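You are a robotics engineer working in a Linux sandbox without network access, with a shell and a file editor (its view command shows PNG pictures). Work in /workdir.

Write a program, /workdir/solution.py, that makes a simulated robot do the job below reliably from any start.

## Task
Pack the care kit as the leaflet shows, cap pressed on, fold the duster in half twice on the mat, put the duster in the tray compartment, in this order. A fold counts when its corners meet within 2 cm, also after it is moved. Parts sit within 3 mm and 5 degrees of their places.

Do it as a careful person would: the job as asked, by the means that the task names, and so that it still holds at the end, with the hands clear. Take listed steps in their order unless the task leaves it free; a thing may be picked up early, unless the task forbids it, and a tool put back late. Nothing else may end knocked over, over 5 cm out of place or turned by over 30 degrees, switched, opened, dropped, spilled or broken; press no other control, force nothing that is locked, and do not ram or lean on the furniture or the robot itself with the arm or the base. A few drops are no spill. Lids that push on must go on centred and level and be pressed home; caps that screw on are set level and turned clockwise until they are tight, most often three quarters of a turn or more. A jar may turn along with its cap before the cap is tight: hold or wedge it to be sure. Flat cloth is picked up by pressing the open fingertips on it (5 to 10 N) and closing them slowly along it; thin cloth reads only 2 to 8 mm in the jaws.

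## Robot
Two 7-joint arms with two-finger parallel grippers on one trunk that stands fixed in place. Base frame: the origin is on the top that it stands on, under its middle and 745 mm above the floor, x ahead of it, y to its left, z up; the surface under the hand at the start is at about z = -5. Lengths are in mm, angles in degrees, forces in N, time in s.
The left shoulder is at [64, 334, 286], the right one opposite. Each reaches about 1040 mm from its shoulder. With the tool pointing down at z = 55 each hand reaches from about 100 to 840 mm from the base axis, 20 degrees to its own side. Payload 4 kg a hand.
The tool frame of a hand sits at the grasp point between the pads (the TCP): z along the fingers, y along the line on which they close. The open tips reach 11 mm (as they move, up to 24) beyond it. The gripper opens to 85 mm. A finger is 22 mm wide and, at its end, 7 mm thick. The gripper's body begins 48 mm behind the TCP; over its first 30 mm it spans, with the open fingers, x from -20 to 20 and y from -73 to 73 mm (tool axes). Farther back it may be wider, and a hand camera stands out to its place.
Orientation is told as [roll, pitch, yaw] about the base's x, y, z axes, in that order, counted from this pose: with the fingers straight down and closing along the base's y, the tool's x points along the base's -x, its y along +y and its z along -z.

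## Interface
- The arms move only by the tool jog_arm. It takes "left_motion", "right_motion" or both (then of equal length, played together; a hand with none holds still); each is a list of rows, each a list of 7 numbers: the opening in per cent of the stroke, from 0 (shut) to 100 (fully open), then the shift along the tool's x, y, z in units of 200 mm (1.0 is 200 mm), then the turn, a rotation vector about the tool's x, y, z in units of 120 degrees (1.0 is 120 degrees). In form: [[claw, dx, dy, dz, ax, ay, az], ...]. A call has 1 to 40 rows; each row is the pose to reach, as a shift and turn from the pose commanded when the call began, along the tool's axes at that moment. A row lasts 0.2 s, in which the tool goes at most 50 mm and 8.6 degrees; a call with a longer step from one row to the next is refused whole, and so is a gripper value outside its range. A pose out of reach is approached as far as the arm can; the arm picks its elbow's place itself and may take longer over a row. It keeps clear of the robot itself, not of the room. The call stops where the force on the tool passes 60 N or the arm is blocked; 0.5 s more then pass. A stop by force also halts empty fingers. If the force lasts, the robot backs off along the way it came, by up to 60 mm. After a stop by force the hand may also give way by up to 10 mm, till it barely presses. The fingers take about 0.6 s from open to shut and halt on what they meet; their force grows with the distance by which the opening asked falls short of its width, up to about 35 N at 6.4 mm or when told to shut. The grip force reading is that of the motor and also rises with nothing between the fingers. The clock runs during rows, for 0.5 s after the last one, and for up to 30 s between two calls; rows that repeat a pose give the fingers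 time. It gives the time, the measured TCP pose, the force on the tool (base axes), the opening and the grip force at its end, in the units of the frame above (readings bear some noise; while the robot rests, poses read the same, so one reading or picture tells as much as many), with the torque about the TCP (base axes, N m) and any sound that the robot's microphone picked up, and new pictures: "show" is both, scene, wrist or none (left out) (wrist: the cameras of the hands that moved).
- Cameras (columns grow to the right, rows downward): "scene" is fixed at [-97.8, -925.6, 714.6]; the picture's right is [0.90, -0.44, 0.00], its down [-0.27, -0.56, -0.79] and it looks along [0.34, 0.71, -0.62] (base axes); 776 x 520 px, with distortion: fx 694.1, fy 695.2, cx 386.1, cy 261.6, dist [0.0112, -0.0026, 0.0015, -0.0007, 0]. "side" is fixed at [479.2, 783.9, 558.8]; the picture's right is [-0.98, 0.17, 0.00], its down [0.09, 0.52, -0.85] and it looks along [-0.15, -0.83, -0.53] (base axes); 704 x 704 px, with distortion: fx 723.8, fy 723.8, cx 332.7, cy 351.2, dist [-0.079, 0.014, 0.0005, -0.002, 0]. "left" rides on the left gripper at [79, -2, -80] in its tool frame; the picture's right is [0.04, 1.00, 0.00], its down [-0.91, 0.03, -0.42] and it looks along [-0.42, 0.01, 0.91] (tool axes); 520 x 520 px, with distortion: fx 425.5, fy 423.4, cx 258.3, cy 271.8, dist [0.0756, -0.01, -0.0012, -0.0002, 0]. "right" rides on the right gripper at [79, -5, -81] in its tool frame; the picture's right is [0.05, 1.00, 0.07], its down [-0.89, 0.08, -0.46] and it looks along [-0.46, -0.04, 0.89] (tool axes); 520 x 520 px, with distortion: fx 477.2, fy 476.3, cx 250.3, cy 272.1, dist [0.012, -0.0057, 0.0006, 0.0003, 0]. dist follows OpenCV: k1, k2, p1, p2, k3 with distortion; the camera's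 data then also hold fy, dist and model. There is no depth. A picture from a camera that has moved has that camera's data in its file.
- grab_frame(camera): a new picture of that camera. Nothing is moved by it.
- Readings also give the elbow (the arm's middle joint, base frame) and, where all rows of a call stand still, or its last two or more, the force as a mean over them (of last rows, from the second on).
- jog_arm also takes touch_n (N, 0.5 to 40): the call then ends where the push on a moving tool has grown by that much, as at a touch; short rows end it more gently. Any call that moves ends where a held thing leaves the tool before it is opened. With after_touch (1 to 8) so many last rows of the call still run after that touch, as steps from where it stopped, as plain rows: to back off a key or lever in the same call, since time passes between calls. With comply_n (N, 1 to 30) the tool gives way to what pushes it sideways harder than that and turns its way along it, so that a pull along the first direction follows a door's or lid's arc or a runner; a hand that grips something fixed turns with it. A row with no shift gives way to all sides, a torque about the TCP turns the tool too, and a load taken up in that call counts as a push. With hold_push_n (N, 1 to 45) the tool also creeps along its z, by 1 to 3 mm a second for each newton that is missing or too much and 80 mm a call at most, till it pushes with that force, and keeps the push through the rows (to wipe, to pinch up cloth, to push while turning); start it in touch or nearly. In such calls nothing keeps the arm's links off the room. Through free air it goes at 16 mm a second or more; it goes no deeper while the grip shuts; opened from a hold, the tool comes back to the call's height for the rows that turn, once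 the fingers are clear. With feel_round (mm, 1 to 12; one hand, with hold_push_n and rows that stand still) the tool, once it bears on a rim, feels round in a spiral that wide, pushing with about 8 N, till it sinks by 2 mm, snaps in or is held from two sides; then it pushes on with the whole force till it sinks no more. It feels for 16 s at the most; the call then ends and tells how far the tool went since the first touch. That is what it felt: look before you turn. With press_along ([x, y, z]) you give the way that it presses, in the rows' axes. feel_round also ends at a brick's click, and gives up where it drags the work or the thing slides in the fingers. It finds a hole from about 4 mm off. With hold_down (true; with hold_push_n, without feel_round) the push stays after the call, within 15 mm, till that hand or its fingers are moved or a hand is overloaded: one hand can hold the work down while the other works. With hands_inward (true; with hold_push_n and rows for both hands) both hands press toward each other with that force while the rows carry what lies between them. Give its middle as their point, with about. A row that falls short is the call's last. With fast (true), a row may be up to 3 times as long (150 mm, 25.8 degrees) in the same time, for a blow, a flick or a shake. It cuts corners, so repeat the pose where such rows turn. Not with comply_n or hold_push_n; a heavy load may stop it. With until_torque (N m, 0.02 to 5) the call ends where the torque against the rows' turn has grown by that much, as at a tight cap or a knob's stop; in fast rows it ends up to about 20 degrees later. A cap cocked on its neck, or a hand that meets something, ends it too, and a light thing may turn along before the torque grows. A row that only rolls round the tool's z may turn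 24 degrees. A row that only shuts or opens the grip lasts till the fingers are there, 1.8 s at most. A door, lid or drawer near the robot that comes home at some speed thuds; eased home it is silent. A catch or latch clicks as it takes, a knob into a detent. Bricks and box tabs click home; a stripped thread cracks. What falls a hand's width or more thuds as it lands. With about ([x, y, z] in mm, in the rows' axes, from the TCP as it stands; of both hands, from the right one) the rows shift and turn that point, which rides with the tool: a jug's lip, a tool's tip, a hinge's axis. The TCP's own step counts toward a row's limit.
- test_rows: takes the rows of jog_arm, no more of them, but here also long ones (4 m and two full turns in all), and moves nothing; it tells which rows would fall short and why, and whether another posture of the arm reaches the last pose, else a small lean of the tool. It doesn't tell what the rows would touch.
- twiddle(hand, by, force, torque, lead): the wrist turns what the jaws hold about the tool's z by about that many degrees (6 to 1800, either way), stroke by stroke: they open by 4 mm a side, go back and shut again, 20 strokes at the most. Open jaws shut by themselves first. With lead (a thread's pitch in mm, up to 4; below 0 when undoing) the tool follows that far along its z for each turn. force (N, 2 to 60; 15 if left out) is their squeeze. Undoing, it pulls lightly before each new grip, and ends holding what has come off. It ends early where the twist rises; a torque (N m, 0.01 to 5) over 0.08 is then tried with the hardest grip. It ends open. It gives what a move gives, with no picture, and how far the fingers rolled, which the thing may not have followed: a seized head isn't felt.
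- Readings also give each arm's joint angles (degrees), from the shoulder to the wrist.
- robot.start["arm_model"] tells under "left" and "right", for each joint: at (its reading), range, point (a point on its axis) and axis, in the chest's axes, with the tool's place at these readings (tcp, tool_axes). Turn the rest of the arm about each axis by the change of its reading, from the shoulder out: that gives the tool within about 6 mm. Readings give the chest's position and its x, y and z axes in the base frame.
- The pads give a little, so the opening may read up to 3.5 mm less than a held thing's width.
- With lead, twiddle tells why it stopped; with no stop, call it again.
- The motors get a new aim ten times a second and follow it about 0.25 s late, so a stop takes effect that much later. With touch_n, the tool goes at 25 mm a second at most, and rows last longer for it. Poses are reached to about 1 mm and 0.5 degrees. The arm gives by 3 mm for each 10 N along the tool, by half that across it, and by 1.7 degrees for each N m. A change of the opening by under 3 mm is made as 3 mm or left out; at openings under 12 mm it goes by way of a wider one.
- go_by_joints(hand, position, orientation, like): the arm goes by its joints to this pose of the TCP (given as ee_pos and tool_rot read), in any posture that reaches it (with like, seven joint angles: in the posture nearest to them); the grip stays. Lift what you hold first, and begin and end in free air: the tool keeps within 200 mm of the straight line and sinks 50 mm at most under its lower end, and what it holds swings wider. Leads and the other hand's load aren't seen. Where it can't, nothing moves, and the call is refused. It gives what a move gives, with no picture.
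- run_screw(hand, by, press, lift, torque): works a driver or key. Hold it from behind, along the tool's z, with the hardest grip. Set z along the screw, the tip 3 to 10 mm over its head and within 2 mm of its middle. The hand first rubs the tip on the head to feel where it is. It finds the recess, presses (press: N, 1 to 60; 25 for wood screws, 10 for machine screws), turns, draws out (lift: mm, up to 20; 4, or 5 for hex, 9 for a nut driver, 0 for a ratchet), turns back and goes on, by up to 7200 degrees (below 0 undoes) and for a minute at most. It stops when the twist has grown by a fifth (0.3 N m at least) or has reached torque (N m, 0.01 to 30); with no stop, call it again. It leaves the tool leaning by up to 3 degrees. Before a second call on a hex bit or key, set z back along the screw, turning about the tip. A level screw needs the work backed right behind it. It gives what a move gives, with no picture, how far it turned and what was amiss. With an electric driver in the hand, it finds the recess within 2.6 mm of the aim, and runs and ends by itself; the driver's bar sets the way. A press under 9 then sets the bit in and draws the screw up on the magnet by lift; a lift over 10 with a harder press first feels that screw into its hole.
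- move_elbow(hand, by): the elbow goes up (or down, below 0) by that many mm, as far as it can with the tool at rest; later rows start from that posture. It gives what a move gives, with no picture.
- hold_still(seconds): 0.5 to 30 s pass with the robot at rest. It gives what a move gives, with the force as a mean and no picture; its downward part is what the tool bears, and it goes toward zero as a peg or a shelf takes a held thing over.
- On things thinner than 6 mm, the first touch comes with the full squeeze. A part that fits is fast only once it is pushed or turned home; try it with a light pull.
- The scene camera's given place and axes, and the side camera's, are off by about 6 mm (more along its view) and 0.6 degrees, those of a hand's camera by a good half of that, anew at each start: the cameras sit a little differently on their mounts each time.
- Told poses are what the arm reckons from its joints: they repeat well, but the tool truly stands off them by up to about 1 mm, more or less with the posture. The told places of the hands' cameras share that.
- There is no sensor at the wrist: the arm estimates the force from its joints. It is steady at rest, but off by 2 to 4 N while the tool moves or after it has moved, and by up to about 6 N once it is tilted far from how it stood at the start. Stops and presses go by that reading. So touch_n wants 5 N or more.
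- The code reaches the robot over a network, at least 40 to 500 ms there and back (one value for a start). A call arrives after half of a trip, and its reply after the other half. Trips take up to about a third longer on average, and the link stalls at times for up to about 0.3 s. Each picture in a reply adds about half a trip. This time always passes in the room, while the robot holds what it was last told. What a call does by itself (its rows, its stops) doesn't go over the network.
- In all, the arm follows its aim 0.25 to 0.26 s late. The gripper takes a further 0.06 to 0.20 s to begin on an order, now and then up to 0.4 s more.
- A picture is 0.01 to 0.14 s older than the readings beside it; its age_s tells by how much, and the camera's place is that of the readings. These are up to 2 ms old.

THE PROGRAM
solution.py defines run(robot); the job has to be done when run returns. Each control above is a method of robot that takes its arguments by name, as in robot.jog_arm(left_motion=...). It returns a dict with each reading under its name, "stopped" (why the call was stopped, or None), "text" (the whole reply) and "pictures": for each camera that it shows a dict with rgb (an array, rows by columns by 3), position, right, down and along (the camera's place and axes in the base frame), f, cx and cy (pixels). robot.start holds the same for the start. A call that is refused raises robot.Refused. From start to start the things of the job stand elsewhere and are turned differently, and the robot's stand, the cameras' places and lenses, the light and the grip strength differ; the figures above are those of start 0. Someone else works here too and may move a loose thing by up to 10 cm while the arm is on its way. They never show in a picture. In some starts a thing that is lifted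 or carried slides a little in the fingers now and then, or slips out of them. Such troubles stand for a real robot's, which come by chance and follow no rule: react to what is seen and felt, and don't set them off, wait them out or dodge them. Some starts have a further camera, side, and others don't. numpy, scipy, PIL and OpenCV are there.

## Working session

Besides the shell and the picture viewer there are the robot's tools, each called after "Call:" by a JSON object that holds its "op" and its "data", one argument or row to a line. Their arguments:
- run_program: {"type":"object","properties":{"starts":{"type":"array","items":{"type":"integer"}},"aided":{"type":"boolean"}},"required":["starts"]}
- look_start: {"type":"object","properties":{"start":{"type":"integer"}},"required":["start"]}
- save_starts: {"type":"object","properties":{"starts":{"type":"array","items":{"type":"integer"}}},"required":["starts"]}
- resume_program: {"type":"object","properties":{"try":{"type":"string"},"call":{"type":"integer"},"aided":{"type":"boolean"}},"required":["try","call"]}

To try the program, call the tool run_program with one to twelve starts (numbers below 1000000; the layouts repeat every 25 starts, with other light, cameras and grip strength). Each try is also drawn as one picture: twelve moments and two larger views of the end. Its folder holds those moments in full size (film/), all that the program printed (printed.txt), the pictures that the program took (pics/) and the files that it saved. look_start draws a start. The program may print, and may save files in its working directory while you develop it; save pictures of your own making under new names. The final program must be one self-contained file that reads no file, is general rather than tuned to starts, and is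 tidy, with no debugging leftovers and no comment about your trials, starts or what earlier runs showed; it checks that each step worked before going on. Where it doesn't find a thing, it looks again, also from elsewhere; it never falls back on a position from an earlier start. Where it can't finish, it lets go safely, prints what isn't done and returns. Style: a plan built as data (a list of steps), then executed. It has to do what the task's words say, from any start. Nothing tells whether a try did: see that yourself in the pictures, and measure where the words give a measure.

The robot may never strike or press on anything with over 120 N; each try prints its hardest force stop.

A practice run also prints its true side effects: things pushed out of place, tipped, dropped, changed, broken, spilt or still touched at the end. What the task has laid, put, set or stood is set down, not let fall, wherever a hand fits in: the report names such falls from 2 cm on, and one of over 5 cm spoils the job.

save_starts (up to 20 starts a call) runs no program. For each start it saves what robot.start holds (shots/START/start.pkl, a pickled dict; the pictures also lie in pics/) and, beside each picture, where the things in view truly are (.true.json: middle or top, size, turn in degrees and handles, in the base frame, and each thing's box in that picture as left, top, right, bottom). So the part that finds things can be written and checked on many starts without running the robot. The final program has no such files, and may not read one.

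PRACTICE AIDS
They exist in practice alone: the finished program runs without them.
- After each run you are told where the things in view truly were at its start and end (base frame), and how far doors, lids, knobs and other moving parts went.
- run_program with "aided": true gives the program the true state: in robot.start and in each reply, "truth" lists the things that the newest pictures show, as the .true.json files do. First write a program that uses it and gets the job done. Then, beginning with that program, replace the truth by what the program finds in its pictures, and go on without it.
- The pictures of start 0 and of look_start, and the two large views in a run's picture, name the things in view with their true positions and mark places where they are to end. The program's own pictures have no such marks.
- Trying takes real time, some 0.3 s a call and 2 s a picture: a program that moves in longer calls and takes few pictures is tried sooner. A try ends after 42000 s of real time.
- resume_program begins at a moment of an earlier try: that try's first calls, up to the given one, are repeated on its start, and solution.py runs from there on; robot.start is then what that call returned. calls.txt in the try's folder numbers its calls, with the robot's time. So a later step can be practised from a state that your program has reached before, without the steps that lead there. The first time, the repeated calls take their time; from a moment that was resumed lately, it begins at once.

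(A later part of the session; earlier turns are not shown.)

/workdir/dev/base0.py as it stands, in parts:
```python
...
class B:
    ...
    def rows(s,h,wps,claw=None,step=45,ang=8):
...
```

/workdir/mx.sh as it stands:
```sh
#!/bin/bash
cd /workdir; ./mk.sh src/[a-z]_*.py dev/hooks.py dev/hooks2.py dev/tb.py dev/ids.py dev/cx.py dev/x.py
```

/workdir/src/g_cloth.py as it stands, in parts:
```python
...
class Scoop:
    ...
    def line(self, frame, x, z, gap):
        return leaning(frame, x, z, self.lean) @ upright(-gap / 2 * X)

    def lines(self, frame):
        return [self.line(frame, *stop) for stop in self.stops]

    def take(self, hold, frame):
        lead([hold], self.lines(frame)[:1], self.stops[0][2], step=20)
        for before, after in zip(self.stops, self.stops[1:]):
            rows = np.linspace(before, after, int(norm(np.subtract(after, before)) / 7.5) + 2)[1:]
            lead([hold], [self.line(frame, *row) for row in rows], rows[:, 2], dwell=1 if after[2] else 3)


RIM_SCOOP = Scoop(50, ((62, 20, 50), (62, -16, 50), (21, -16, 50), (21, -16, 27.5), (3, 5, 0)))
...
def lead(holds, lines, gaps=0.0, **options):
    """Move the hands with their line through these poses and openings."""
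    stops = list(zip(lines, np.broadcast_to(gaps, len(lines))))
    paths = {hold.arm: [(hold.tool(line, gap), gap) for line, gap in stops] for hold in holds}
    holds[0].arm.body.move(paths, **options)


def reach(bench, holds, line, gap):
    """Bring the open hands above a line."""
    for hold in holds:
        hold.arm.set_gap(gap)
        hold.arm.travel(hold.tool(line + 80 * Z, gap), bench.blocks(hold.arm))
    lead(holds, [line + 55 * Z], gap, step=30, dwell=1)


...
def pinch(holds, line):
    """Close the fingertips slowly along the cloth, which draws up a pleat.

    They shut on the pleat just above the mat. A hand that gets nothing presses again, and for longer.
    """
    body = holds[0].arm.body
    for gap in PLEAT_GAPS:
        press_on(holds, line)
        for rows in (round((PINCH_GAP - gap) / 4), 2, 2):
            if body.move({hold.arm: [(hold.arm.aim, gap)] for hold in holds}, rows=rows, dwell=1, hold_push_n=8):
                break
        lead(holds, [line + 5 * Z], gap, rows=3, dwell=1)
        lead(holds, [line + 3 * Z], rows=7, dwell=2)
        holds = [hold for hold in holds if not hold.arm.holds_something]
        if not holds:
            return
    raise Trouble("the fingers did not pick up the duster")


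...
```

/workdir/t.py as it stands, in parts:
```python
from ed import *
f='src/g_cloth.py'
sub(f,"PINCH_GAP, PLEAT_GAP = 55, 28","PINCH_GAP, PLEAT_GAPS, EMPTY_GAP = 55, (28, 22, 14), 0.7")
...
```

```bash
cd /workdir && cat src/f_pack.py
```

```text
# ---------------------------------------------------------------------------------------------
# Packing
# ---------------------------------------------------------------------------------------------

PICK_MARGIN, DROP_MARGIN = 14, 8
PECKS = sorted(product(np.arange(-4, 5) * 1.2, np.arange(-2, 3) * 1.1),
               key=lambda aside: np.hypot(*np.multiply(aside, (1, 2))))


@dataclass(frozen=True)
class Transfer:
    """A way to move a part: its poses before and after, and the tool's pose in the part's frame."""
    cost: float
    source: Pose
    target: Pose
    grip: Pose


def width_in(part, grip):
    """How wide a part is between the fingers."""
    return 2 * np.r_[part.shape.half, part.middle[2]][np.argmax(abs(grip.axes[:, 1]))]


def fingertips(tool, gap):
    return tool.out([(x, y, tip_reach(gap)) for x in (-PAD_HALF_WIDTH, PAD_HALF_WIDTH) for y in (-gap / 2, gap / 2)])


def grip_at(bench, part, pose, pads, axes):
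    """The tool's pose in a part's frame with the pads at this point, or as much higher as the ground demands."""
    width = width_in(part, Pose(pads, axes))
    tool = pose @ Pose(pads - axes[:, 2] * (tip_reach(width) - 10), axes)
    short = bench.floor_at(pose.out(pads)) + 1.5 - fingertips(tool, width)[:, 2].min()
    return pose.inverse() @ (tool + max(short, 0) * Z)


def grip_on(bench, part, pose, yaw, pitch):
    """The grip that holds a part by its upper end."""
    beyond_middle = part.middle[2] - part.overlap + 10 * abs(cos(pitch)) + PAD_HALF_WIDTH * abs(sin(pitch))
    return grip_at(bench, part, pose, part.middle + np.sign(90 - abs(pitch)) * beyond_middle * Z, hand_axes(yaw, pitch))


def site_cost(arm, tool, gap, blocks, rise, most_slant=0.2):
    """How awkward it is to bring the tool straight down to a pose; infinite if it can't be done."""
    lean = np.degrees(np.arctan2(tool.axes[2, 0], -tool.axes[2, 2]))
    if abs(tool.axes[2, 1]) > most_slant or not -48 < lean < 62:
        return np.inf
    if any(norm(balk.at - tool.at) < 12 and norm(spin_of(balk.axes.T @ tool.axes)) < 18 for balk in arm.balks):
        return np.inf
    poses = [tool + height * Z for height in np.linspace(0, rise, 3)]
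    slack = min(map(arm.slack, poses))
    if slack < 1:
        return np.inf
    lowest = fingertips(tool, gap)[:, 2].min()
    room = arm.clearance(poses, [block for block in blocks if block.top > lowest - 0.5], gap, np.empty((0, 3)))
    if room < 1:
        return np.inf
    twist, bend, roll = abs(arm.joints_for(tool)[4:])
    return (2 * max(0, 8 - slack) + 0.3 * max(0, 14 - room) ** 2 + 0.3 * abs(lean)
            + 0.15 * twist + max(0, 15 - bend) + 0.05 * roll)


def wrist_cost(arm, start, end):
    """How awkward it is to go from one pose to another: a wide swing of the wrist has to be made high up."""
    return 0.3 * max(0, abs(arm.joints_for(end) - arm.joints_for(start))[4:6].sum() - 60)


def turns_of(part, pose):
    """The poses in which a part looks the same, turned about its own axis."""
    if part.shape.rough:
        return [pose, pose @ upright(np.zeros(3), 180)]
    return [pose @ upright(np.zeros(3), bearing(pose.axes[2]) + yaw) for yaw in range(0, 360, 10)]


def plan_transfer(bench, part, source, target):
    """The handiest way to take a part from one pose to another in one grip, if there is one."""
    arm, best = bench.right, Transfer(np.inf, source, target, None)
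    rise = part.overlap + 30
    at_source, at_target = bench.blocks(arm, part), bench.blocks(arm, part, BOTTLE if part is CAP else part)
    sources = [source, part.turned(source, 180 * Y)] if part in EITHER_END_UP else [source]
    for pitch in sorted(range(-180, 180, 5), key=abs):
        for end_up, yaw in product(sources, (0, 90) if part.shape.rough else (0,)):
            if target.axes[2, 2] > 0.9 and (0.6 * abs(pitch) >= best.cost or abs(pitch) > 60):
                continue
            width = width_in(part, upright(Z, yaw))
            picks = [(pose, grip_on(bench, part, pose, yaw, pitch)) for pose in turns_of(part, end_up)
                     if abs((pose.axes @ hand_axes(yaw))[2, 1]) < 0.2]
            costs = [site_cost(arm, pose @ grip, width + PICK_MARGIN, at_source, rise) for pose, grip in picks]
            if min(costs, default=np.inf) < best.cost:
                pose, grip = picks[np.argmin(costs)]
                for goal in turns_of(part, target):
                    cost = min(costs) + wrist_cost(arm, pose @ grip, goal @ grip)
                    cost += site_cost(arm, goal @ grip + 4 * Z, width + DROP_MARGIN, at_target, rise)
                    if cost < best.cost:
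                        best = Transfer(cost, pose, goal, grip)
    return best if best.grip else None


def table_rests(bench, part, source):
    """Poses for a part, standing or lying, at a few bare places on the table within the right arm's reach."""
    blocks, shoulder = bench.ground()[1:] + bench.parts(part) + bench.room(), bench.right.shoulder
    spots = bench.tray.out(list(product(range(-260, 170, 20), range(-300, 110, 20), [-TRAY_HEIGHT])))
    room = np.min([block.distance(spots + Z) for block in blocks], 0)
    merit = (np.minimum(room, 80) - 0.15 * abs(norm(level(spots - shoulder)) - 400)
             - 0.1 * norm(spots - bench.tray.at) - 0.1 * norm(spots - source.at))
    chosen = []
    for index in np.argsort(-merit):
        if room[index] > 45 and all(norm(spots[index] - other) > 110 for other in chosen):
            chosen.append(spots[index])
    lying = spin(-bearing(source.axes[:, 2]) * Z) @ source.axes if abs(source.axes[2, 2]) < 0.05 else spin(90 * Y)
    turns = [(np.eye(3), 0), (np.eye(3), 90)] + [(lying, yaw) for yaw in range(0, 360, 45)]
    return [part.rest(spot, spin((bearing(shoulder - spot) + yaw) * Z) @ axes)
            for spot in chosen[:3] for axes, yaw in turns]


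def best_transfer(bench, part, source, goals):
    """The handiest and shortest transfer to one of the goals, each given with the cost of going on from it."""
    transfers = [replace(transfer, cost=transfer.cost + 0.06 * norm(goal.at - source.at) + onward)
                 for onward, goal in goals if (transfer := plan_transfer(bench, part, source, goal))]
    return min(transfers, key=lambda transfer: transfer.cost, default=None)


def plan_detour(bench, part, source):
    """The first of up to three transfers that take a part to its seat by way of rests on the table."""
    if not plan_transfer(bench, part, source, source):
        return None
    goals, rests = [(0, bench.tray @ part.seat)], table_rests(bench, part, source)
    for _ in range(2):
        goals = [(onward.cost, rest) for rest in rests if (onward := best_transfer(bench, part, rest, goals[:3]))]
        goals.sort(key=lambda goal: goal[0])
        if transfer := best_transfer(bench, part, source, goals):
            return transfer
    return None


def plan_shift(bench, part, source):
    """A transfer in any grip that fits, which only takes a hemmed-in part to a bare place on the table."""
    arm, blocks, picks = bench.right, bench.blocks(bench.right, part), []
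    pose = turns_of(part, source)[0]
    asides = (0, -4, 4, -7, 7, -25, 25, -38, 38)
    for closing, aside, pitch in product([*pose.axes.T, *-pose.axes.T], asides, (0, -20, 20)):
        axes = pose.axes.T @ hand_axes(bearing(closing) - 90, pitch)
        pads = part.middle + aside * np.cross(closing, Z) @ pose.axes
        width = width_in(part, Pose(pads, axes))
        if abs(closing[2]) < 0.3 and width + PICK_MARGIN < STROKE and part.block(pose).distance(pose.out(pads)) < 0.5:
            grip = grip_at(bench, part, pose, pads, axes)
            picks.append((site_cost(arm, pose @ grip, width + PICK_MARGIN, blocks, 60) + abs(aside), grip, width))
    for (cost, grip, width), rest in product(sorted(picks, key=lambda pick: pick[0]), table_rests(bench, part, pose)):
        if cost < np.inf and site_cost(arm, rest @ grip + 4 * Z, width + PICK_MARGIN, blocks, 60) < 30:
            return Transfer(cost, pose, rest, grip)
    return None


def strokes_on(part, pose):
    """Ways to move a part with the shut fingertips: pushing it from behind, or rolling it from above.

    Each gives where the fingertips start, their stroke, how far the part goes, and how much lower they feel for it.
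    """
    skin, along = pose.out(part.skin), level(pose.axes[:, 2]) * part.shape.height
    low, high = skin[:, 2].min(), skin[:, 2].max()
    top = level(pose.out(part.middle)) + high * Z
    for aside, way in product((0, -0.2, 0.2), ring(1.0, 0, 24)):
        behind = ((top - skin) @ way)[abs((skin - top - aside * along) @ np.cross(way, Z)) < 12].max() + 14
        for share, distance in product((0.7, 0.4, 0.15), (26, 14)):
            yield top + aside * along - behind * way - share * (high - low) * Z, (distance + 3) * way, distance, 2
        for lead in (-4, 0, 3, 6):
            yield top + aside * along + lead * way, 2 * (PAD_HALF_WIDTH - lead) * way, PAD_HALF_WIDTH - lead, 8


def tip_on(point, axes):
    """The tool's pose with these axes that has the lowest edge or face of the shut fingertips at a point."""
    corners = fingertips(Pose(0 * Z, axes), 2 * TIP_THICKNESS)
    return Pose(point - corners[corners[:, 2] < corners[:, 2].min() + 1].mean(0), axes)


def plan_nudge(bench, part, pose):
    """The tool's pose, stroke and depth of feeling that move a part farthest from what hems it in."""
    arm, skin, blocks = bench.right, pose.out(part.skin), bench.blocks(bench.right, part)
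    walls = [block for block in blocks if block.top > skin[:, 2].min() + 4 and block.distance(skin).min() < 90]

    def crowding(shift):
        gaps = [wall.distance(skin + np.linspace(shift / 3, shift, 3)[:, None]).min(1) for wall in walls]
        return sum(np.exp(-gap[-1] / 15) + 5 * (gap.min() < -1) for gap in gaps)

    strokes = [each for each in strokes_on(part, pose) if all(wall.distance(each[0] + 6 * Z) > 8 for wall in walls)]
    for start, stroke, _, depth in sorted(strokes, key=lambda each: crowding(each[2] * unit(each[1])))[:200]:
        for lean, turn in product((0, -17, 17, -32, 32), (0, 180, 90, -90)):
            tool = tip_on(start, spin(lean * unit(stroke)) @ hand_axes(bearing(stroke) + turn))
            way = [tool + shift for shift in np.linspace(-Z, stroke - Z, 5)]
            if all(site_cost(arm, each, 0, blocks, 60, 0.6) < np.inf for each in way):
                return tool, stroke, depth
    raise Trouble(f"the {part.name} is out of the fingers' reach")


def nudge(bench, part):
    """Move a part that can't be gripped a little toward free room."""
    arm = bench.right
    tool, stroke, depth = plan_nudge(bench, part, bench.places[part])
    arm.set_gap(0)
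    arm.travel(tool + 60 * Z, bench.blocks(arm))
    arm.settle(tool + 35 * Z)
    if not arm.move(tool + 4 * Z, tool + -depth * Z, rows=10, touch_n=5):
        arm.move(arm.aim + -1.2 * Z)
    arm.move(arm.aim + stroke, step=2.5, dwell=1, touch_n=12)
    arm.move(arm.aim + 60 * Z, step=15)


def approach(bench, part, transfer):
    """Bring the open hand over a part and see that it is still there. Gives its pose, if it is."""
    arm, width = bench.right, width_in(part, transfer.grip)
    above = transfer.source @ transfer.grip + (part.overlap + 30) * Z
    arm.set_gap(width + PICK_MARGIN)
    arm.travel(above, bench.blocks(arm))
    arm.move(above)
    pose, score = bench.judge(part, [transfer.source], [arm.look()], reaches=WIDE)[0]
    return pose if score > LIKELY - 0.1 else None


def shut_on(arm, part, width):
    arm.move((arm.aim, width), (arm.aim, width - 6), (arm.aim, 0), rows=2, dwell=2)
    if abs(arm.gap + 1.5 - width) > 4.5:
        raise Trouble(f"the fingers did not shut on the {part.name}")


def grip_seen(part, grip, view, blocks=()):
    """The grip on a held part as a picture shows it: the part may have slid down or swung between the pads."""
    tool, across = view.tool, grip.axes[:, 1]
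    held = tool @ grip.inverse()
    pivot = grip.out((tip_reach(width_in(part, grip)) - 12) * Z)
    best, most = held, 0.3
    for (swung, swing), slide in product(((False, 0), (True, 0), (True, -7), (True, 7)), range(-9, 18, 3)):
        shift, turn, doubt = (1, 6, 0.22) if swung else (0.2, 0.3, 0)
        give = np.r_[np.where(abs(across) > 0.5, 0.4, shift) + 4 * abs(held.axes[2]), 0.15 + turn * abs(across)]
        guess = held @ Pose(0 * Z, spin(swing * across)) + -slide * Z
        pose = fit(part.shape, guess, [view], give, blocks, pivot=pivot)
        share = support(part.shape, pose, [view], blocks) - 0.005 * norm(pose.at - held.at) - doubt
        if share > most:
            best, most = pose, share
    return best.inverse() @ tool


def pull_out(arm, part):
    """Lift a gripped part. One that sits tight is drawn out slowly, by a steady pull that the pads can bear."""
    start, steady = arm.aim, np.clip(0.55 * arm.reading("finger_force"), 10, 18)
    pulls = [steady, 0]
    while max(pulls[-4:]) > steady / 2 and len(pulls) < 70 and arm.pose.at[2] < start.at[2] + 36:
        arm.move(arm.aim + 0.3 * (steady - pulls[-1]) * Z, rows=2, dwell=2)
        pulls.append(-arm.reading("force")[2])
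    arm.move(start + 45 * Z, step=10, dwell=2)
    arm.check()
    if -arm.reading("force")[2] > 10:
        raise Trouble(f"the {part.name} does not come out")


def pick(bench, part, pose, grip):
    """Take a part from above and lift it. Gives the grip on it."""
    arm, tool, width = bench.right, pose @ grip, width_in(part, grip)
    arm.settle(Pose(level(tool.at) + arm.aim.at[2] * Z, tool.axes))
    if not arm.move(tool, step=5, touch_n=9) and arm.pose.at[2] > tool.at[2] + 3:
        arm.balks.append(tool)
        raise Trouble(f"the hand met something above the {part.name}")
    grip = grip @ upright(tool.into(arm.pose.at) * [1, 0, 1])
    shut_on(arm, part, width)
    pull_out(arm, part)
    arm.balks.clear()
    arm.load = grip.into(part.skin[::3])
    return look_at_load(arm, part, grip, bench.ground())[0]


def look_at_load(arm, part, grip, blocks=()):
    """See how a part sits in the fingers; a change has to show from two heights. Gives the grip and the view."""
    looks = []
    while len(looks) < 2 and all(change > 2 for change, _, _ in looks):
        if looks:
            arm.move(arm.aim + 25 * Z, step=15, dwell=1)
        if arm.gap < width_in(part, grip) - 6:
            raise Trouble(f"the {part.name} slipped out of the fingers")
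        view = arm.look()
        seen = grip_seen(part, grip, view, blocks)
        looks.append((norm(seen.inverse().at - grip.inverse().at), seen, view))
    return min(looks, key=lambda look: look[0])[1:]


def hover(bench, part, target, grip):
    """Hold a part over its seat and see again how both lie. Gives the seat's pose and the grip."""
    arm = bench.right
    arm.settle(target @ grip + (part.depth + 22) * Z)
    grip, view = look_at_load(arm, part, grip)
    screens = bench.parts() + [part.block(view.tool @ grip.inverse())]
    tray = fit(TRAY, bench.tray, [view], (5, 5, 0.3, 0, 0, 0.7), screens, WIDE, level(part.seat.at))
    if support(TRAY, tray, [view], screens) < 0.4:
        bench.tray_moved = True
        raise Trouble("the tray is not where it was")
    target, bench.tray = tray @ bench.tray.inverse() @ target, tray
    return target, grip


def insert(bench, part, target, grip):
    """Lower a held part into its seat; where it lands on the rim, try again a little aside."""
    arm = bench.right
    arm.travel(target @ grip + (part.depth + 30) * Z, bench.blocks(arm))
    for count in (7, 25):
        target, grip = hover(bench, part, target, grip)
        home, clear = target @ grip, part.depth + 7
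        lowest = max(-3, bench.tray.at[2] + 1.5 - fingertips(home, arm.gap)[:, 2].min())
        for along, across in PECKS[:count]:
            aside = along * np.cross(home.axes[:, 1], Z) + across * home.axes[:, 1]
            arm.settle(home + aside + clear * Z)
            arm.move(home + aside + lowest * Z, step=1.5, touch_n=6)
            height = arm.pose.at[2] - home.at[2]
            if height < max(part.depth / 2 + 0.5, lowest + 3):
                return
            clear = max(height, part.depth - 1) + 2.5
    arm.move(arm.aim + 15 * Z)
    raise Trouble(f"the {part.name} did not go into its seat")


def release(bench, rise):
    """Open the right hand a little and take it straight up."""
    arm = bench.right
    arm.load = np.empty((0, 3))
    arm.set_gap(arm.gap + DROP_MARGIN, 3)
    arm.move(arm.aim + rise * Z, step=15)


def set_down(bench, part, target, grip):
    """Put a held part down on the table."""
    arm = bench.right
    arm.travel(target @ grip + 30 * Z, bench.blocks(arm))
    arm.move(target @ grip + -4 * Z, step=2.5, touch_n=6)
    release(bench, part.overlap + 30)
    bench.lose(part, target.at)


def press_home(bench, part, most):
    """Press on a part in its seat with the shut fingertips, harder and harder until it snaps or the most."""
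    arm, top = bench.right, bench.places[part].out(2 * part.middle)
    blocks = bench.blocks(arm, part)
    tools = [tip_on(top, hand_axes(yaw)) for yaw in range(0, 360, 15)]
    tool = min(tools, key=lambda tool: site_cost(arm, tool + -8 * Z, 0, blocks, 40))
    arm.set_gap(0)
    arm.travel(tool + 25 * Z, bench.blocks(arm))
    arm.settle(tool + 8 * Z)
    arm.move(tool + -(part.depth + 3) * Z, step=2, touch_n=7)
    push(arm, most)
    arm.move(tool + 30 * Z, step=10)


def push(arm, most):
    """Bear down in small steps until something snaps or the force is reached, then ease off."""
    for _ in range(14):
        arm.move(arm.aim + -2 * Z, step=1, dwell=1)
        if "snap" in arm.body.reply["text"] or arm.reading("force")[2] > most:
            break
    arm.move(arm.pose, step=3)


def proud_by(bench, part):
    """How far a part in its seat stands above its place."""
    arm, seat = bench.right, bench.tray @ part.seat
    arm.set_gap(STROKE)
    views = [view for turn in (-50, 50) for view in bench.look_at(arm, seat.out(2 * part.middle), 220, turn, -15, part)]
    bench.tray = fit(TRAY, bench.tray, views, (5, 5, 0.3, 0, 0, 1), bench.parts(part) + [part.block(seat)], WIDE)
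    seat = bench.tray @ part.seat
    guesses = [seat + rise * Z for rise in np.arange(0, part.depth, 4)]
    bench.places[part], score = bench.judge(part, guesses, views, (0.6, 0.6, 3, 1, 1, 1))[0]
    tipped = bench.tipped(part, [seat + part.depth / 2 * Z], 18, views) if part in MAY_JAM else []
    if score < LIKELY - 0.1 or any(other > score + 0.03 for pose, other in tipped if abs(pose.axes[2, 2]) < cos(7)):
        bench.lose(part, seat.at)
        raise Trouble(f"the {part.name} is not in its seat")
    return bench.places[part].at[2] - seat.at[2]


def in_seat(bench, part):
    off = (bench.tray @ part.seat).inverse() @ bench.places[part]
    if part in EITHER_END_UP and off.axes[2, 2] < 0:
        off = part.turned(off, 180 * Y)
    return norm(off.at[:2]) < 2.5 and off.at[2] < part.depth - 4 and off.axes[2, 2] > cos(5)


def advance(bench, part):
    """Take a part to its seat or, where that can't be done in one grip, bring it into a better pose for it."""
    arm, source = bench.right, bench.places[part]
    direct = plan_transfer(bench, part, source, bench.tray @ part.seat)
    transfer = direct or plan_detour(bench, part, source) or plan_shift(bench, part, source)
    if not transfer:
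        nudge(bench, part)
    pose = transfer and approach(bench, part, transfer)
    bench.lose(part, source.at)
    if not pose:
        return
    try:
        grip = pick(bench, part, pose, transfer.grip)
        if direct:
            insert(bench, part, transfer.target, grip)
            if part is CAP:
                push(arm, 20)
            release(bench, part.overlap + 30)
            bench.places[part] = bench.tray @ part.seat
        else:
            set_down(bench, part, transfer.target, grip)
    except Trouble:
        if len(arm.load) and arm.gap > 8:
            set_down(bench, part, pose, transfer.grip)
        else:
            bench.lose(part, arm.pose.at)
            release(bench, 40)
        raise


def pack(bench, _attempt, part):
    """Take a part to its seat in the tray and see that it is home."""
    if bench.tray_moved:
        bench.find_tray(bench.look_around(OVERVIEW, 600, 0))
    for _ in range(8):
        if part not in bench.places:
            bench.search(part)
        if in_seat(bench, part):
            break
        advance(bench, part)
    else:
        raise Trouble(f"the {part.name} could not be taken to its seat")
    for force in (30, 45, 52):
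        if proud_by(bench, part) < (1.5 if part is CAP else 2.2):
            break
        press_home(bench, part, force)
    else:
        if proud_by(bench, part) > 3:
            raise Trouble(f"the {part.name} does not go home")
    bench.packed.append(part)
```

```bash
cd /workdir && grep -h "held thing left" runs/*/log.txt | wc -l; for f in $(grep -l "held thing left" runs/1[0-3]*/log.txt runs/9*/log.txt 2>/dev/null); do awk -v f=$f '/REP STEP/{s=$0} /held thing left/ && /^#/ && s ~ /duster|fold/ {print f, substr(s,10,40), $1,$4,$5,$6, substr($0, index($0,"gap"), 14)}' $f; done | cut -c6-170 | tail -40
```

```text
474
121_start423/log.txt fold the duster in half #15 #36 l [351.8, 354.8, gap 28.1 0.1 q
121_start423/log.txt fold the duster in half #15 #36 r [360.9, 130.0, gap 27.3 0.3 q
121_start423/log.txt fold the duster in half #15 #37 l [352.9, 354.8, gap 2.1 26.4 q
121_start423/log.txt fold the duster in half #15 #37 r [361.0, 128.8, gap 2.1 27.2 q
121_start425/log.txt fold the duster in half #15 #36 l [365.6, 255.9, gap 27.6 0.1 q
121_start425/log.txt fold the duster in half #15 #36 r [408.2, 35.2, gap 27.9 0.3 q
121_start425/log.txt fold the duster in half #15 #37 l [365.6, 255.8, gap 1.9 43.3 q
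121_start425/log.txt fold the duster in half #15 #37 r [407.9, 34.3, gap 1.9 42.3 q
121_start427/log.txt fold the duster in half #15 #36 l [378.9, 335.8, gap 26.7 0.1 q
121_start427/log.txt fold the duster in half #15 #36 r [397.5, 108.3, gap 27.6 0.1 q
121_start428/log.txt fold the duster in half #15 #36 l [301.3, 310.6, gap 27.3 0.2 q
121_start428/log.txt fold the duster in half #15 #36 r [369.8, 93.5, gap 28.0 0.0 q
125_start18/log.txt fold the duster in half #15 #33 l [426.4, 298.4, gap 42.0 0.0 q
125_start18/log.txt fold the duster in half #15 #33 r [451.2, 129.8, gap 41.5 0.0 q
125_start4/log.txt fold the duster in half #15 #33 l [440.9, 282.3, gap 41.9 0.0 q
125_start4/log.txt fold the duster in half #15 #33 r [470.0, 115.3, gap 41.2 0.1 q
126_start18/log.txt fold the duster in half #15 #55 l [315.0, 311.0, gap 29.3 0.0 q
126_start18/log.txt fold the duster in half #15 #55 r [345.1, 85.7, gap 28.4 0.2 q
126_start4/log.txt fold the duster in half #15 #55 l [326.3, 290.7, gap 26.7 0.0 q
126_start4/log.txt fold the duster in half #15 #55 r [366.2, 67.1, gap 26.7 0.1 q
126_start4/log.txt fold the duster in half #15 #56 l [326.1, 290.7, gap 2.0 17.7 q
126_start4/log.txt fold the duster in half #15 #56 r [366.4, 68.0, gap 2.0 30.2 q
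126_start5/log.txt fold the duster in half #15 #55 l [320.4, 375.1, gap 28.8 0.0 q
126_start5/log.txt fold the duster in half #15 #55 r [382.0, 159.0, gap 25.7 0.6 q
127_start533/log.txt fold the duster in half #487 #507 l {'hold_push_n': 8} gap 43.2 0.0 q
127_start533/log.txt fold the duster in half #487 #507 r {'hold_push_n': 8} gap 42.5 1.1 q
127_start533/log.txt fold the duster in half #487 #509 l [326.3, 335.6, gap 28.8 0.1 q
127_start533/log.txt fold the duster in half #487 #509 r [389.1, 119.3, gap 27.2 0.3 q
128_start417/log.txt fold the duster in half #410 #431 l [350.6, 334.6, gap 26.7 0.1 q
128_start417/log.txt fold the duster in half #410 #431 r [394.6, 113.1, gap 27.7 0.2 q
128_start502/log.txt fold the duster in half #481 #502 l [378.0, 338.2, gap 27.3 0.0 q
128_start502/log.txt fold the duster in half #481 #502 r [395.1, 113.8, gap 26.9 0.4 q
128_start529/log.txt fold the duster in half #441 #462 l [309.1, 288.3, gap 28.1 0.0 q
128_start529/log.txt fold the duster in half #441 #462 r [347.0, 63.8, gap 27.3 0.2 q
128_start529/log.txt fold the duster in half #441 #463 l [309.3, 288.1, gap 4.3 0.0 q 
128_start529/log.txt fold the duster in half #441 #463 r [347.3, 65.3, gap 4.3 0.0 q 
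128_start558/log.txt fold the duster in half #506 #527 l [327.7, 336.3, gap 26.3 0.0 q
128_start558/log.txt fold the duster in half #506 #527 r [389.7, 120.3, gap 25.9 0.2 q
128_start558/log.txt fold the duster in half #506 #528 l [327.2, 336.3, gap 4.4 0.1 q 
128_start558/log.txt fold the duster in half #506 #528 r [390.3, 119.0, gap 4.4 0.0 q 
```

```bash
cd /workdir && for f in $(grep -l "held thing left" runs/1[0-3]?_*/log.txt runs/9?_*/log.txt 2>/dev/null); do awk -v f=$f '/REP STEP/{s=$0; sub(/ #.*/,"",s); n=0} /^#/{ if ($1!=last) n++; last=$1} /held thing left/ && /^#/ && s ~ /duster|fold/ && $4=="r" {g=substr($0, index($0,"gap")+4, 10); split(g,a," "); print substr(s,10,40) "|" (a[1]<8?(a[2]>5?"shut":"ajar"):(a[1]<35?"mid":"wide")) "|" ($5 ~ /hold/?"push":"")}' $f; done | sort | uniq -c; grep -l "REP STEP fold the duster in half again" runs/1[0-3]?_*/log.txt runs/9?_*/log.txt | wc -l
```

```text
      2 fold the duster in half|ajar|
     14 fold the duster in half|mid|
      3 fold the duster in half|shut|
      2 fold the duster in half|wide|
      1 fold the duster in half|wide|push
22grep: runs/9?_*/log.txt: No such file or directory
```

```bash
cd /workdir && cat ed.py && python3 - <<'E'
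p='src/g_cloth.py'; s=open(p).read()
def rep(a,b):
    global s
    assert s.count(a)==1,(a,s.count(a)); s=s.replace(a,b)
rep('''            lead([hold], [self.line(frame, *row) for row in rows], rows[:, 2], dwell=1 if after[2] else 3)
''','''            lead([hold], [self.line(frame, *row) for row in rows], rows[:, 2], dwell=1 if after[2] else 3)
        finish_shutting([hold], self.lines(frame)[-1])
''')
rep('''def reach(bench, holds, line, gap):
''','''def finish_shutting(holds, line):
    """Go on shutting the hands where the call has ended early because the cloth shifted between the pads."""
    for _ in range(3):
        if "left the tool" in (holds[0].arm.body.reply["stopped"] or ""):
            lead(holds, [line], rows=2, dwell=2)


def reach(bench, holds, line, gap):
''')
rep('''    They shut on the pleat just above the mat. A hand that gets nothing presses again, and for longer.
''','''    They shut on the pleat just above the mat and lift it a little. A hand that has nothing then
    presses again, and for longer.
''')
rep('''        lead(holds, [line + 3 * Z], rows=7, dwell=2)
''','''        lead(holds, [line + 3 * Z], rows=7, dwell=2)
        finish_shutting(holds, line + 3 * Z)
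        lead(holds, [line + 12 * Z], rows=3, dwell=1)
''')
open(p,'w').write(s)
E
./mx.sh
```

```text
def sub(f,a,b,n=1):
    f='/workdir/'+f; s=open(f).read(); assert s.count(a)>=1,(f,a); open(f,'w').write(s.replace(a,b,n))
def between(f,a,b,new):
    f='/workdir/'+f; s=open(f).read(); i=s.index(a); j=s.index(b,i) if b else len(s); open(f,'w').write(s[:i]+new+s[j:])
```

Call:
{"op": "run_program", "data": {
  "starts": [529,558,605,423,425,4,417,502],
  "aided": true
}}

```text
start 529: the program ran to its end; ended at 275 s after 110 calls; force stops 0; side effects: none; picture: runs/132_start529/film.png
truly, at the start (base frame, mm): small wax tin middle [421.0, -529.0, 5.0], turned 125.0 degrees; cork block middle [170.0, -346.0, 8.0], turned 2.0 degrees; oil bottle middle [520.0, -363.0, 33.0], turned 131.0 degrees; wax brush middle [351.0, -398.0, 40.0], turned -86.0 degrees; beech wax stick middle [401.0, -395.0, 25.0], turned -86.0 degrees; walnut wax stick middle [301.0, -402.0, 25.0], turned -86.0 degrees; white wax stick middle [251.0, -405.0, 25.0], turned -86.0 degrees; bottle cap middle [361.0, -294.0, -1.0], turned -158.0 degrees; duster middle [326.0, 177.0, -5.0], its own corners [[166.0, 286.0, -6.0], [212.0, 20.0, -6.0], [486.0, 67.0, -6.0], [439.0, 334.0, -6.0]], 99% lying open; mat top [338.0, 152.0, -6.0], turned -86.0 degrees; tray compartment top [425.0, -163.0, -3.0], turned -86.0 degrees; leaflet middle [636.0, -44.0, 123.0], turned -88.0 degrees; wooden tray middle [355.0, -167.0, 6.0], turned -86.0 degrees
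truly, at the end (base frame, mm): small wax tin middle [421.0, -529.0, 5.0], turned 125.0 degrees; cork block middle [170.0, -346.0, 8.0], turned 2.0 degrees; oil bottle middle [520.0, -363.0, 33.0], turned 131.0 degrees; wax brush middle [351.0, -398.0, 40.0], turned -86.0 degrees; beech wax stick middle [401.0, -395.0, 25.0], turned -86.0 degrees; walnut wax stick middle [301.0, -402.0, 25.0], turned -86.0 degrees; white wax stick middle [251.0, -405.0, 25.0], turned -86.0 degrees; bottle cap middle [361.0, -294.0, -1.0], turned -158.0 degrees; duster middle [424.0, -160.0, 0.0], its own corners [[357.0, -97.0, -2.0], [354.0, -96.0, -1.0], [354.0, -98.0, 0.0], [357.0, -101.0, -3.0]], 27% lying open; mat top [338.0, 152.0, -6.0], turned -86.0 degrees; tray compartment top [425.0, -163.0, -3.0], turned -86.0 degrees; wooden tray middle [355.0, -167.0, 6.0], turned -86.0 degrees; leaflet middle [636.0, -44.0, 123.0], turned -88.0 degrees

start 558: the program ran to its end; ended at 274 s after 110 calls; force stops 0; side effects: none; picture: runs/132_start558/film.png
truly, at the start (base frame, mm): small wax tin middle [415.0, -442.0, 8.0], turned 125.0 degrees; cork block middle [124.0, -414.0, 11.0], turned -153.0 degrees; oil bottle middle [373.0, -249.0, 36.0], turned -129.0 degrees; wax brush middle [315.0, -349.0, 43.0], turned -86.0 degrees; beech wax stick middle [365.0, -346.0, 28.0], turned -86.0 degrees; walnut wax stick middle [265.0, -352.0, 28.0], turned -86.0 degrees; white wax stick middle [414.0, -342.0, 28.0], turned -86.0 degrees; bottle cap middle [658.0, -276.0, 3.0], turned -31.0 degrees; duster middle [357.0, 227.0, -2.0], its own corners [[186.0, 318.0, -2.0], [261.0, 58.0, -2.0], [528.0, 135.0, -2.0], [453.0, 395.0, -2.0]], 99%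 lying open; mat top [352.0, 205.0, -3.0], turned -86.0 degrees; tray compartment top [445.0, -99.0, 0.0], turned -85.0 degrees; leaflet middle [659.0, 20.0, 127.0], turned -86.0 degrees; wooden tray middle [375.0, -105.0, 9.0], turned -85.0 degrees
truly, at the end (base frame, mm): small wax tin middle [415.0, -442.0, 8.0], turned 125.0 degrees; cork block middle [124.0, -414.0, 11.0], turned -153.0 degrees; oil bottle middle [373.0, -249.0, 36.0], turned -129.0 degrees; wax brush middle [315.0, -349.0, 43.0], turned -86.0 degrees; beech wax stick middle [365.0, -346.0, 28.0], turned -86.0 degrees; walnut wax stick middle [265.0, -352.0, 28.0], turned -86.0 degrees; white wax stick middle [414.0, -342.0, 28.0], turned -86.0 degrees; bottle cap middle [658.0, -276.0, 3.0], turned -31.0 degrees; duster middle [443.0, -92.0, 3.0], its own corners [[373.0, -33.0, 2.0], [374.0, -27.0, 2.0], [375.0, -27.0, 3.0], [374.0, -38.0, 1.0]], 27% lying open; mat top [352.0, 205.0, -3.0], turned -86.0 degrees; tray compartment top [445.0, -99.0, 0.0], turned -85.0 degrees; wooden tray middle [375.0, -105.0, 9.0], turned -85.0 degrees; leaflet middle [659.0, 20.0, 127.0], turned -86.0 degrees

start 605: the program ran to its end; ended at 263 s after 110 calls; force stops 0; side effects: none; picture: runs/132_start605/film.png
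truly, at the start (base frame, mm): small wax tin middle [502.0, -208.0, 12.0], turned 178.0 degrees; cork block middle [349.0, -372.0, 15.0], turned -129.0 degrees; oil bottle middle [574.0, -225.0, 40.0], turned 164.0 degrees; wax brush middle [331.0, -317.0, 47.0], turned -84.0 degrees; beech wax stick middle [381.0, -312.0, 32.0], turned -84.0 degrees; walnut wax stick middle [282.0, -322.0, 32.0], turned -84.0 degrees; white wax stick middle [431.0, -306.0, 32.0], turned -84.0 degrees; bottle cap middle [258.0, -371.0, 6.0], turned 93.0 degrees; duster middle [331.0, 259.0, 2.0], its own corners [[161.0, 352.0, 1.0], [233.0, 91.0, 1.0], [501.0, 165.0, 1.0], [429.0, 427.0, 1.0]], 99% lying open; mat top [346.0, 238.0, 1.0], turned -84.0 degrees; tray compartment top [446.0, -64.0, 4.0], turned -81.0 degrees; leaflet middle [660.0, 66.0, 131.0], turned -84.0 degrees; wooden tray middle [377.0, -75.0, 13.0], turned -81.0 degrees
truly, at the end (base frame, mm): small wax tin middle [502.0, -208.0, 12.0], turned 178.0 degrees; cork block middle [349.0, -372.0, 15.0], turned -129.0 degrees; oil bottle middle [574.0, -225.0, 40.0], turned 164.0 degrees; wax brush middle [331.0, -317.0, 47.0], turned -84.0 degrees; beech wax stick middle [381.0, -312.0, 32.0], turned -84.0 degrees; walnut wax stick middle [282.0, -322.0, 32.0], turned -84.0 degrees; white wax stick middle [431.0, -306.0, 32.0], turned -84.0 degrees; bottle cap middle [258.0, -371.0, 6.0], turned 93.0 degrees; duster middle [444.0, -56.0, 7.0], its own corners [[370.0, -5.0, 5.0], [370.0, 3.0, 6.0], [370.0, 2.0, 7.0], [371.0, -8.0, 4.0]], 26% lying open; mat top [346.0, 238.0, 1.0], turned -84.0 degrees; tray compartment top [446.0, -64.0, 4.0], turned -81.0 degrees; wooden tray middle [377.0, -75.0, 13.0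], turned -81.0 degrees; leaflet middle [660.0, 66.0, 131.0], turned -84.0 degrees

start 423: the program ran to its end; ended at 259 s after 111 calls; force stops 0; side effects: none; picture: runs/132_start423/film.png
truly, at the start (base frame, mm): small wax tin middle [323.0, -269.0, 5.0], turned -74.0 degrees; cork block middle [478.0, -354.0, 8.0], turned -57.0 degrees; oil bottle middle [193.0, -392.0, 33.0], turned -46.0 degrees; wax brush middle [233.0, -327.0, 40.0], turned -94.0 degrees; beech wax stick middle [283.0, -330.0, 25.0], turned -94.0 degrees; walnut wax stick middle [183.0, -324.0, 25.0], turned -94.0 degrees; white wax stick middle [333.0, -334.0, 25.0], turned -94.0 degrees; bottle cap middle [95.0, -235.0, -1.0], turned -36.0 degrees; duster middle [355.0, 242.0, -5.0], its own corners [[211.0, 371.0, -6.0], [222.0, 101.0, -6.0], [499.0, 111.0, -6.0], [489.0, 382.0, -6.0]], 99% lying open; mat top [343.0, 217.0, -6.0], turned -94.0 degrees; tray compartment top [394.0, -112.0, -3.0], turned -88.0 degrees; leaflet middle [623.0, -7.0, 123.0], turned -94.0 degrees; wooden tray middle [324.0, -115.0, 6.0], turned -88.0 degrees
truly, at the end (base frame, mm): small wax tin middle [323.0, -269.0, 5.0], turned -74.0 degrees; cork block middle [478.0, -354.0, 8.0], turned -57.0 degrees; oil bottle middle [193.0, -392.0, 33.0], turned -46.0 degrees; wax brush middle [233.0, -327.0, 40.0], turned -94.0 degrees; beech wax stick middle [283.0, -330.0, 25.0], turned -94.0 degrees; walnut wax stick middle [183.0, -324.0, 25.0], turned -94.0 degrees; white wax stick middle [333.0, -334.0, 25.0], turned -94.0 degrees; bottle cap middle [95.0, -235.0, -1.0], turned -36.0 degrees; duster middle [392.0, -105.0, 0.0], its own corners [[325.0, -40.0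, -2.0], [325.0, -37.0, -1.0], [329.0, -38.0, 0.0], [331.0, -46.0, -3.0]], 27% lying open; mat top [343.0, 217.0, -6.0], turned -94.0 degrees; tray compartment top [394.0, -112.0, -3.0], turned -88.0 degrees; wooden tray middle [324.0, -115.0, 6.0], turned -88.0 degrees; leaflet middle [623.0, -7.0, 123.0], turned -94.0 degrees

start 425: the program ran to its end; ended at 291 s after 128 calls; force stops 0; side effects: none; picture: runs/132_start425/film.png
truly, at the start (base frame, mm): small wax tin middle [188.0, -312.0, 9.0], turned 12.0 degrees; cork block middle [263.0, -353.0, 12.0], turned -151.0 degrees; oil bottle middle [489.0, -401.0, 37.0], turned 14.0 degrees; wax brush middle [296.0, -426.0, 44.0], turned -85.0 degrees; beech wax stick middle [396.0, -418.0, 29.0], turned -85.0 degrees; walnut wax stick middle [446.0, -413.0, 29.0], turned -85.0 degrees; white wax stick middle [346.0, -422.0, 29.0], turned -85.0 degrees; bottle cap middle [341.0, -558.0, 4.0], turned 50.0 degrees; duster middle [384.0, 146.0, 0.0], its own corners [[222.0, 251.0, -1.0], [274.0, -15.0, -1.0], [547.0, 39.0, -1.0], [495.0, 305.0, -1.0]], 99% lying open; mat top [373.0, 133.0, -2.0], turned -85.0 degrees; tray compartment top [469.0, -161.0, 1.0], turned -82.0 degrees; leaflet middle [680.0, -34.0, 128.0], turned -85.0 degrees; wooden tray middle [400.0, -171.0, 10.0], turned -82.0 degrees
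truly, at the end (base frame, mm): small wax tin middle [188.0, -312.0, 9.0], turned 12.0 degrees; cork block middle [263.0, -353.0, 12.0], turned -151.0 degrees; oil bottle middle [489.0, -401.0, 37.0], turned 14.0 degrees; wax brush middle [296.0, -426.0, 44.0], turned -85.0 degrees; beech wax stick middle [396.0, -418.0, 29.0], turned -85.0 degrees; walnut wax stick middle [446.0, -413.0, 29.0], turned -85.0 degrees; white wax stick middle [346.0, -422.0, 29.0], turned -85.0 degrees; bottle cap middle [341.0, -558.0, 4.0], turned 50.0 degrees; duster middle [472.0, -155.0, 5.0], its own corners [[401.0, -97.0, 3.0], [399.0, -91.0, 4.0], [401.0, -95.0, 5.0], [402.0, -104.0, 2.0]], 26% lying open; mat top [373.0, 133.0, -2.0], turned -85.0 degrees; tray compartment top [469.0, -161.0, 1.0], turned -82.0 degrees; wooden tray middle [400.0, -171.0, 10.0], turned -82.0 degrees; leaflet middle [680.0, -34.0, 128.0], turned -85.0 degrees

start 4: the program ran to its end; ended at 269 s after 110 calls; force stops 0; side effects: none; picture: runs/132_start4/film.png
truly, at the start (base frame, mm): small wax tin middle [421.0, -529.0, 5.0], turned 125.0 degrees; cork block middle [170.0, -346.0, 8.0], turned 2.0 degrees; oil bottle middle [520.0, -362.0, 33.0], turned 131.0 degrees; wax brush middle [351.0, -398.0, 40.0], turned -86.0 degrees; beech wax stick middle [401.0, -395.0, 25.0], turned -86.0 degrees; walnut wax stick middle [301.0, -402.0, 25.0], turned -86.0 degrees; white wax stick middle [251.0, -405.0, 25.0], turned -86.0 degrees; bottle cap middle [361.0, -294.0, -1.0], turned -158.0 degrees; duster middle [326.0, 177.0, -5.0], its own corners [[166.0, 286.0, -6.0], [212.0, 20.0, -6.0], [486.0, 67.0, -6.0], [439.0, 334.0, -6.0]], 99% lying open;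 mat top [338.0, 152.0, -6.0], turned -86.0 degrees; tray compartment top [425.0, -162.0, -3.0], turned -86.0 degrees; wooden tray middle [355.0, -167.0, 6.0], turned -86.0 degrees; leaflet middle [636.0, -44.0, 123.0], turned -88.0 degrees
truly, at the end (base frame, mm): small wax tin middle [421.0, -529.0, 5.0], turned 125.0 degrees; cork block middle [170.0, -346.0, 8.0], turned 2.0 degrees; oil bottle middle [520.0, -362.0, 33.0], turned 131.0 degrees; wax brush middle [351.0, -398.0, 40.0], turned -86.0 degrees; beech wax stick middle [401.0, -395.0, 25.0], turned -86.0 degrees; walnut wax stick middle [301.0, -402.0, 25.0], turned -86.0 degrees; white wax stick middle [251.0, -405.0, 25.0], turned -86.0 degrees; bottle cap middle [361.0, -294.0, -1.0], turned -158.0 degrees; duster middle [421.0, -156.0, 0.0], its own corners [[353.0, -97.0, -2.0], [354.0, -91.0, -1.0], [353.0, -92.0, -1.0], [353.0, -102.0, -3.0]], 25% lying open; mat top [338.0, 152.0, -6.0], turned -86.0 degrees; tray compartment top [425.0, -162.0, -3.0], turned -86.0 degrees; wooden tray middle [355.0, -167.0, 6.0], turned -86.0 degrees; leaflet middle [636.0, -44.0, 123.0], turned -88.0 degrees

start 417: the program ran to its end; ended at 263 s after 110 calls; force stops 0; side effects: none; picture: runs/132_start417/film.png
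truly, at the start (base frame, mm): small wax tin middle [362.0, -279.0, 13.0], turned -70.0 degrees; cork block middle [126.0, -159.0, 16.0], turned 98.0 degrees; oil bottle middle [475.0, -290.0, 41.0], turned -133.0 degrees; wax brush middle [374.0, -348.0, 48.0], turned -86.0 degrees; beech wax stick middle [274.0, -355.0, 33.0], turned -86.0 degrees; walnut wax stick middle [423.0, -345.0, 33.0], turned -86.0 degrees; white wax stick middle [324.0, -352.0, 33.0], turned -86.0 degrees; bottle cap middle [318.0, -412.0, 7.0], turned 109.0 degrees; duster middle [370.0, 222.0, 3.0], its own corners [[208.0, 327.0, 2.0], [260.0, 62.0, 2.0], [533.0, 115.0, 2.0], [480.0, 381.0, 2.0]], 99% lying open; mat top [361.0, 202.0, 2.0], turned -86.0 degrees; tray compartment top [451.0, -114.0, 5.0], turned -82.0 degrees; leaflet middle [662.0, 32.0, 131.0], turned -87.0 degrees; wooden tray middle [381.0, -124.0, 14.0], turned -82.0 degrees
truly, at the end (base frame, mm): small wax tin middle [362.0, -279.0, 13.0], turned -70.0 degrees; cork block middle [126.0, -159.0, 16.0], turned 98.0 degrees; oil bottle middle [475.0, -290.0, 41.0], turned -133.0 degrees; wax brush middle [374.0, -348.0, 48.0], turned -86.0 degrees; beech wax stick middle [274.0, -355.0, 33.0], turned -86.0 degrees; walnut wax stick middle [423.0, -345.0, 33.0], turned -86.0 degrees; white wax stick middle [324.0, -352.0, 33.0], turned -86.0 degrees; bottle cap middle [318.0, -412.0, 7.0], turned 109.0 degrees; duster middle [450.0, -109.0, 8.0], its own corners [[377.0, -54.0, 6.0], [378.0, -48.0, 6.0], [378.0, -48.0, 7.0], [377.0, -58.0, 5.0]], 26% lying open; mat top [361.0, 202.0, 2.0], turned -86.0 degrees; tray compartment top [451.0, -114.0, 5.0], turned -82.0 degrees; wooden tray middle [381.0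, -124.0, 14.0], turned -82.0 degrees; leaflet middle [662.0, 32.0, 131.0], turned -87.0 degrees

start 502: the program ran to its end; ended at 264 s after 110 calls; force stops 0; side effects: none; picture: runs/132_start502/film.png
truly, at the start (base frame, mm): small wax tin middle [345.0, -414.0, 9.0], turned 54.0 degrees; cork block middle [473.0, -327.0, 12.0], turned -104.0 degrees; oil bottle middle [171.0, -362.0, 37.0], turned 139.0 degrees; wax brush middle [299.0, -345.0, 44.0], turned -90.0 degrees; beech wax stick middle [349.0, -345.0, 29.0], turned -90.0 degrees; walnut wax stick middle [249.0, -345.0, 29.0], turned -90.0 degrees; white wax stick middle [399.0, -345.0, 29.0], turned -90.0 degrees; bottle cap middle [255.0, -433.0, 4.0], turned -122.0 degrees; duster middle [385.0, 226.0, 0.0], its own corners [[237.0, 350.0, -1.0], [257.0, 80.0, -1.0], [534.0, 101.0, -1.0], [514.0, 371.0, -1.0]], 99% lying open; mat top [374.0, 205.0, -2.0], turned -90.0 degrees; tray compartment top [446.0, -110.0, 1.0], turned -92.0 degrees; leaflet middle [660.0, 20.0, 128.0], turned -91.0 degrees; wooden tray middle [376.0, -107.0, 10.0], turned -92.0 degrees
truly, at the end (base frame, mm): small wax tin middle [345.0, -414.0, 9.0], turned 54.0 degrees; cork block middle [473.0, -327.0, 12.0], turned -104.0 degrees; oil bottle middle [171.0, -362.0, 37.0], turned 139.0 degrees; wax brush middle [299.0, -345.0, 44.0], turned -90.0 degrees; beech wax stick middle [349.0, -345.0, 29.0], turned -90.0 degrees; walnut wax stick middle [249.0, -345.0, 29.0], turned -90.0 degrees; white wax stick middle [399.0, -345.0, 29.0], turned -90.0 degrees; bottle cap middle [255.0, -433.0, 4.0], turned -122.0 degrees; duster middle [444.0, -104.0, 4.0], its own corners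 [[383.0, -36.0, 3.0], [384.0, -31.0, 3.0], [384.0, -31.0, 4.0], [382.0, -42.0, 2.0]], 26% lying open; mat top [374.0, 205.0, -2.0], turned -90.0 degrees; tray compartment top [446.0, -110.0, 1.0], turned -92.0 degrees; wooden tray middle [376.0, -107.0, 10.0], turned -92.0 degrees; leaflet middle [660.0, 20.0, 128.0], turned -91.0 degrees
```

```bash
cd /workdir && for d in runs/132_*; do echo $d $(grep -c 'REP !!' $d/log.txt) $(grep 'REP > pinch' $d/log.txt | cut -c7-70); grep -A2 "held thing left" $d/log.txt | awk '/^#/ && $4=="r"{print "   ",$1, substr($0,index($0,"gap"),14), ($0 ~ /held thing/?"STOP":"")}'; done; grep 'REP' runs/132_start425/log.txt | cut -c1-150
```

```text
runs/132_start4 0 pinch um0.76/63 (-113, 2.0) (113, 2.0)
    #36 gap 25.7 0.2 q STOP
    #37 gap 2.0 31.1 q 
runs/132_start417 0 pinch um0.75/71 (-113, 2.3) (113, 2.3)
    #36 gap 26.7 0.1 q STOP
    #37 gap 2.3 6.9 q  
runs/132_start423 0 pinch um0.65/61 (-113, 2.1) (113, 2.1)
    #36 gap 27.3 0.2 q STOP
    #37 gap 2.1 26.7 q STOP
    #38 gap 2.1 27.0 q 
runs/132_start425 0 pinch um0.69/56 (-113, 1.9) (113, 1.9)
    #36 gap 27.6 0.3 q STOP
    #37 gap 1.9 42.3 q STOP
    #38 gap 1.9 42.9 q 
runs/132_start502 0 pinch um0.71/63 (-113, 2.1) (113, 2.1)
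runs/132_start529 0 pinch um0.72/72 (-113, 1.9) (113, 1.9)
    #36 gap 27.3 0.1 q STOP
    #37 gap 1.9 33.3 q 
runs/132_start558 0 pinch um0.73/62 (-113, 1.9) (113, 1.9)
    #36 gap 25.2 0.4 q STOP
    #37 gap 1.9 29.5 q 
runs/132_start605 0 pinch um0.73/71 (-113, 1.9) (113, 1.9)
    #36 gap 25.9 0.4 q STOP
    #37 gap 1.9 12.7 q 
REP STEP bench #2
REP > tray [0.6, -0.9, 0.6]
REP > V
REP STEP fold the duster in half #15
REP > uster  [[-142,135],[-141,-136],[137,-135],[137,136]] d [15,12] s0.56 c1.00 f0.00
REP > pinch um0.69/56 (-113, 1.9) (113, 1.9)
REP STEP check the first fold #48
REP >  once  [[-1,-1],[0,-267],[12,-271],[1,-5]] d [1,-3] s0.66 c1.00 f0.00
REP STEP fold the duster in half again #56
REP > scoop um0.79/104 2.5
REP > overlap -10.1 -3 lean 20
REP STEP square up and check the second fold #73
REP > twice 21 [[-2,-16],[-2,1],[7,-3],[1,-20]] d [1,15] s0.71 c1.00 f0.00
REP > twice 20 [[-2,-16],[-1,0],[0,-12],[0,-20]] d [0,12] s0.56 c1.00 f0.00
REP STEP put the duster in the compartment #98
REP > scoop um0.60/64 2.8
REP STEP check the duster in the compartment #120
REP > twice 13 [[0,-6],[-2,0],[0,-4],[0,-13]] d [11,11] s0.72 c1.00 f0.00
REP END
```

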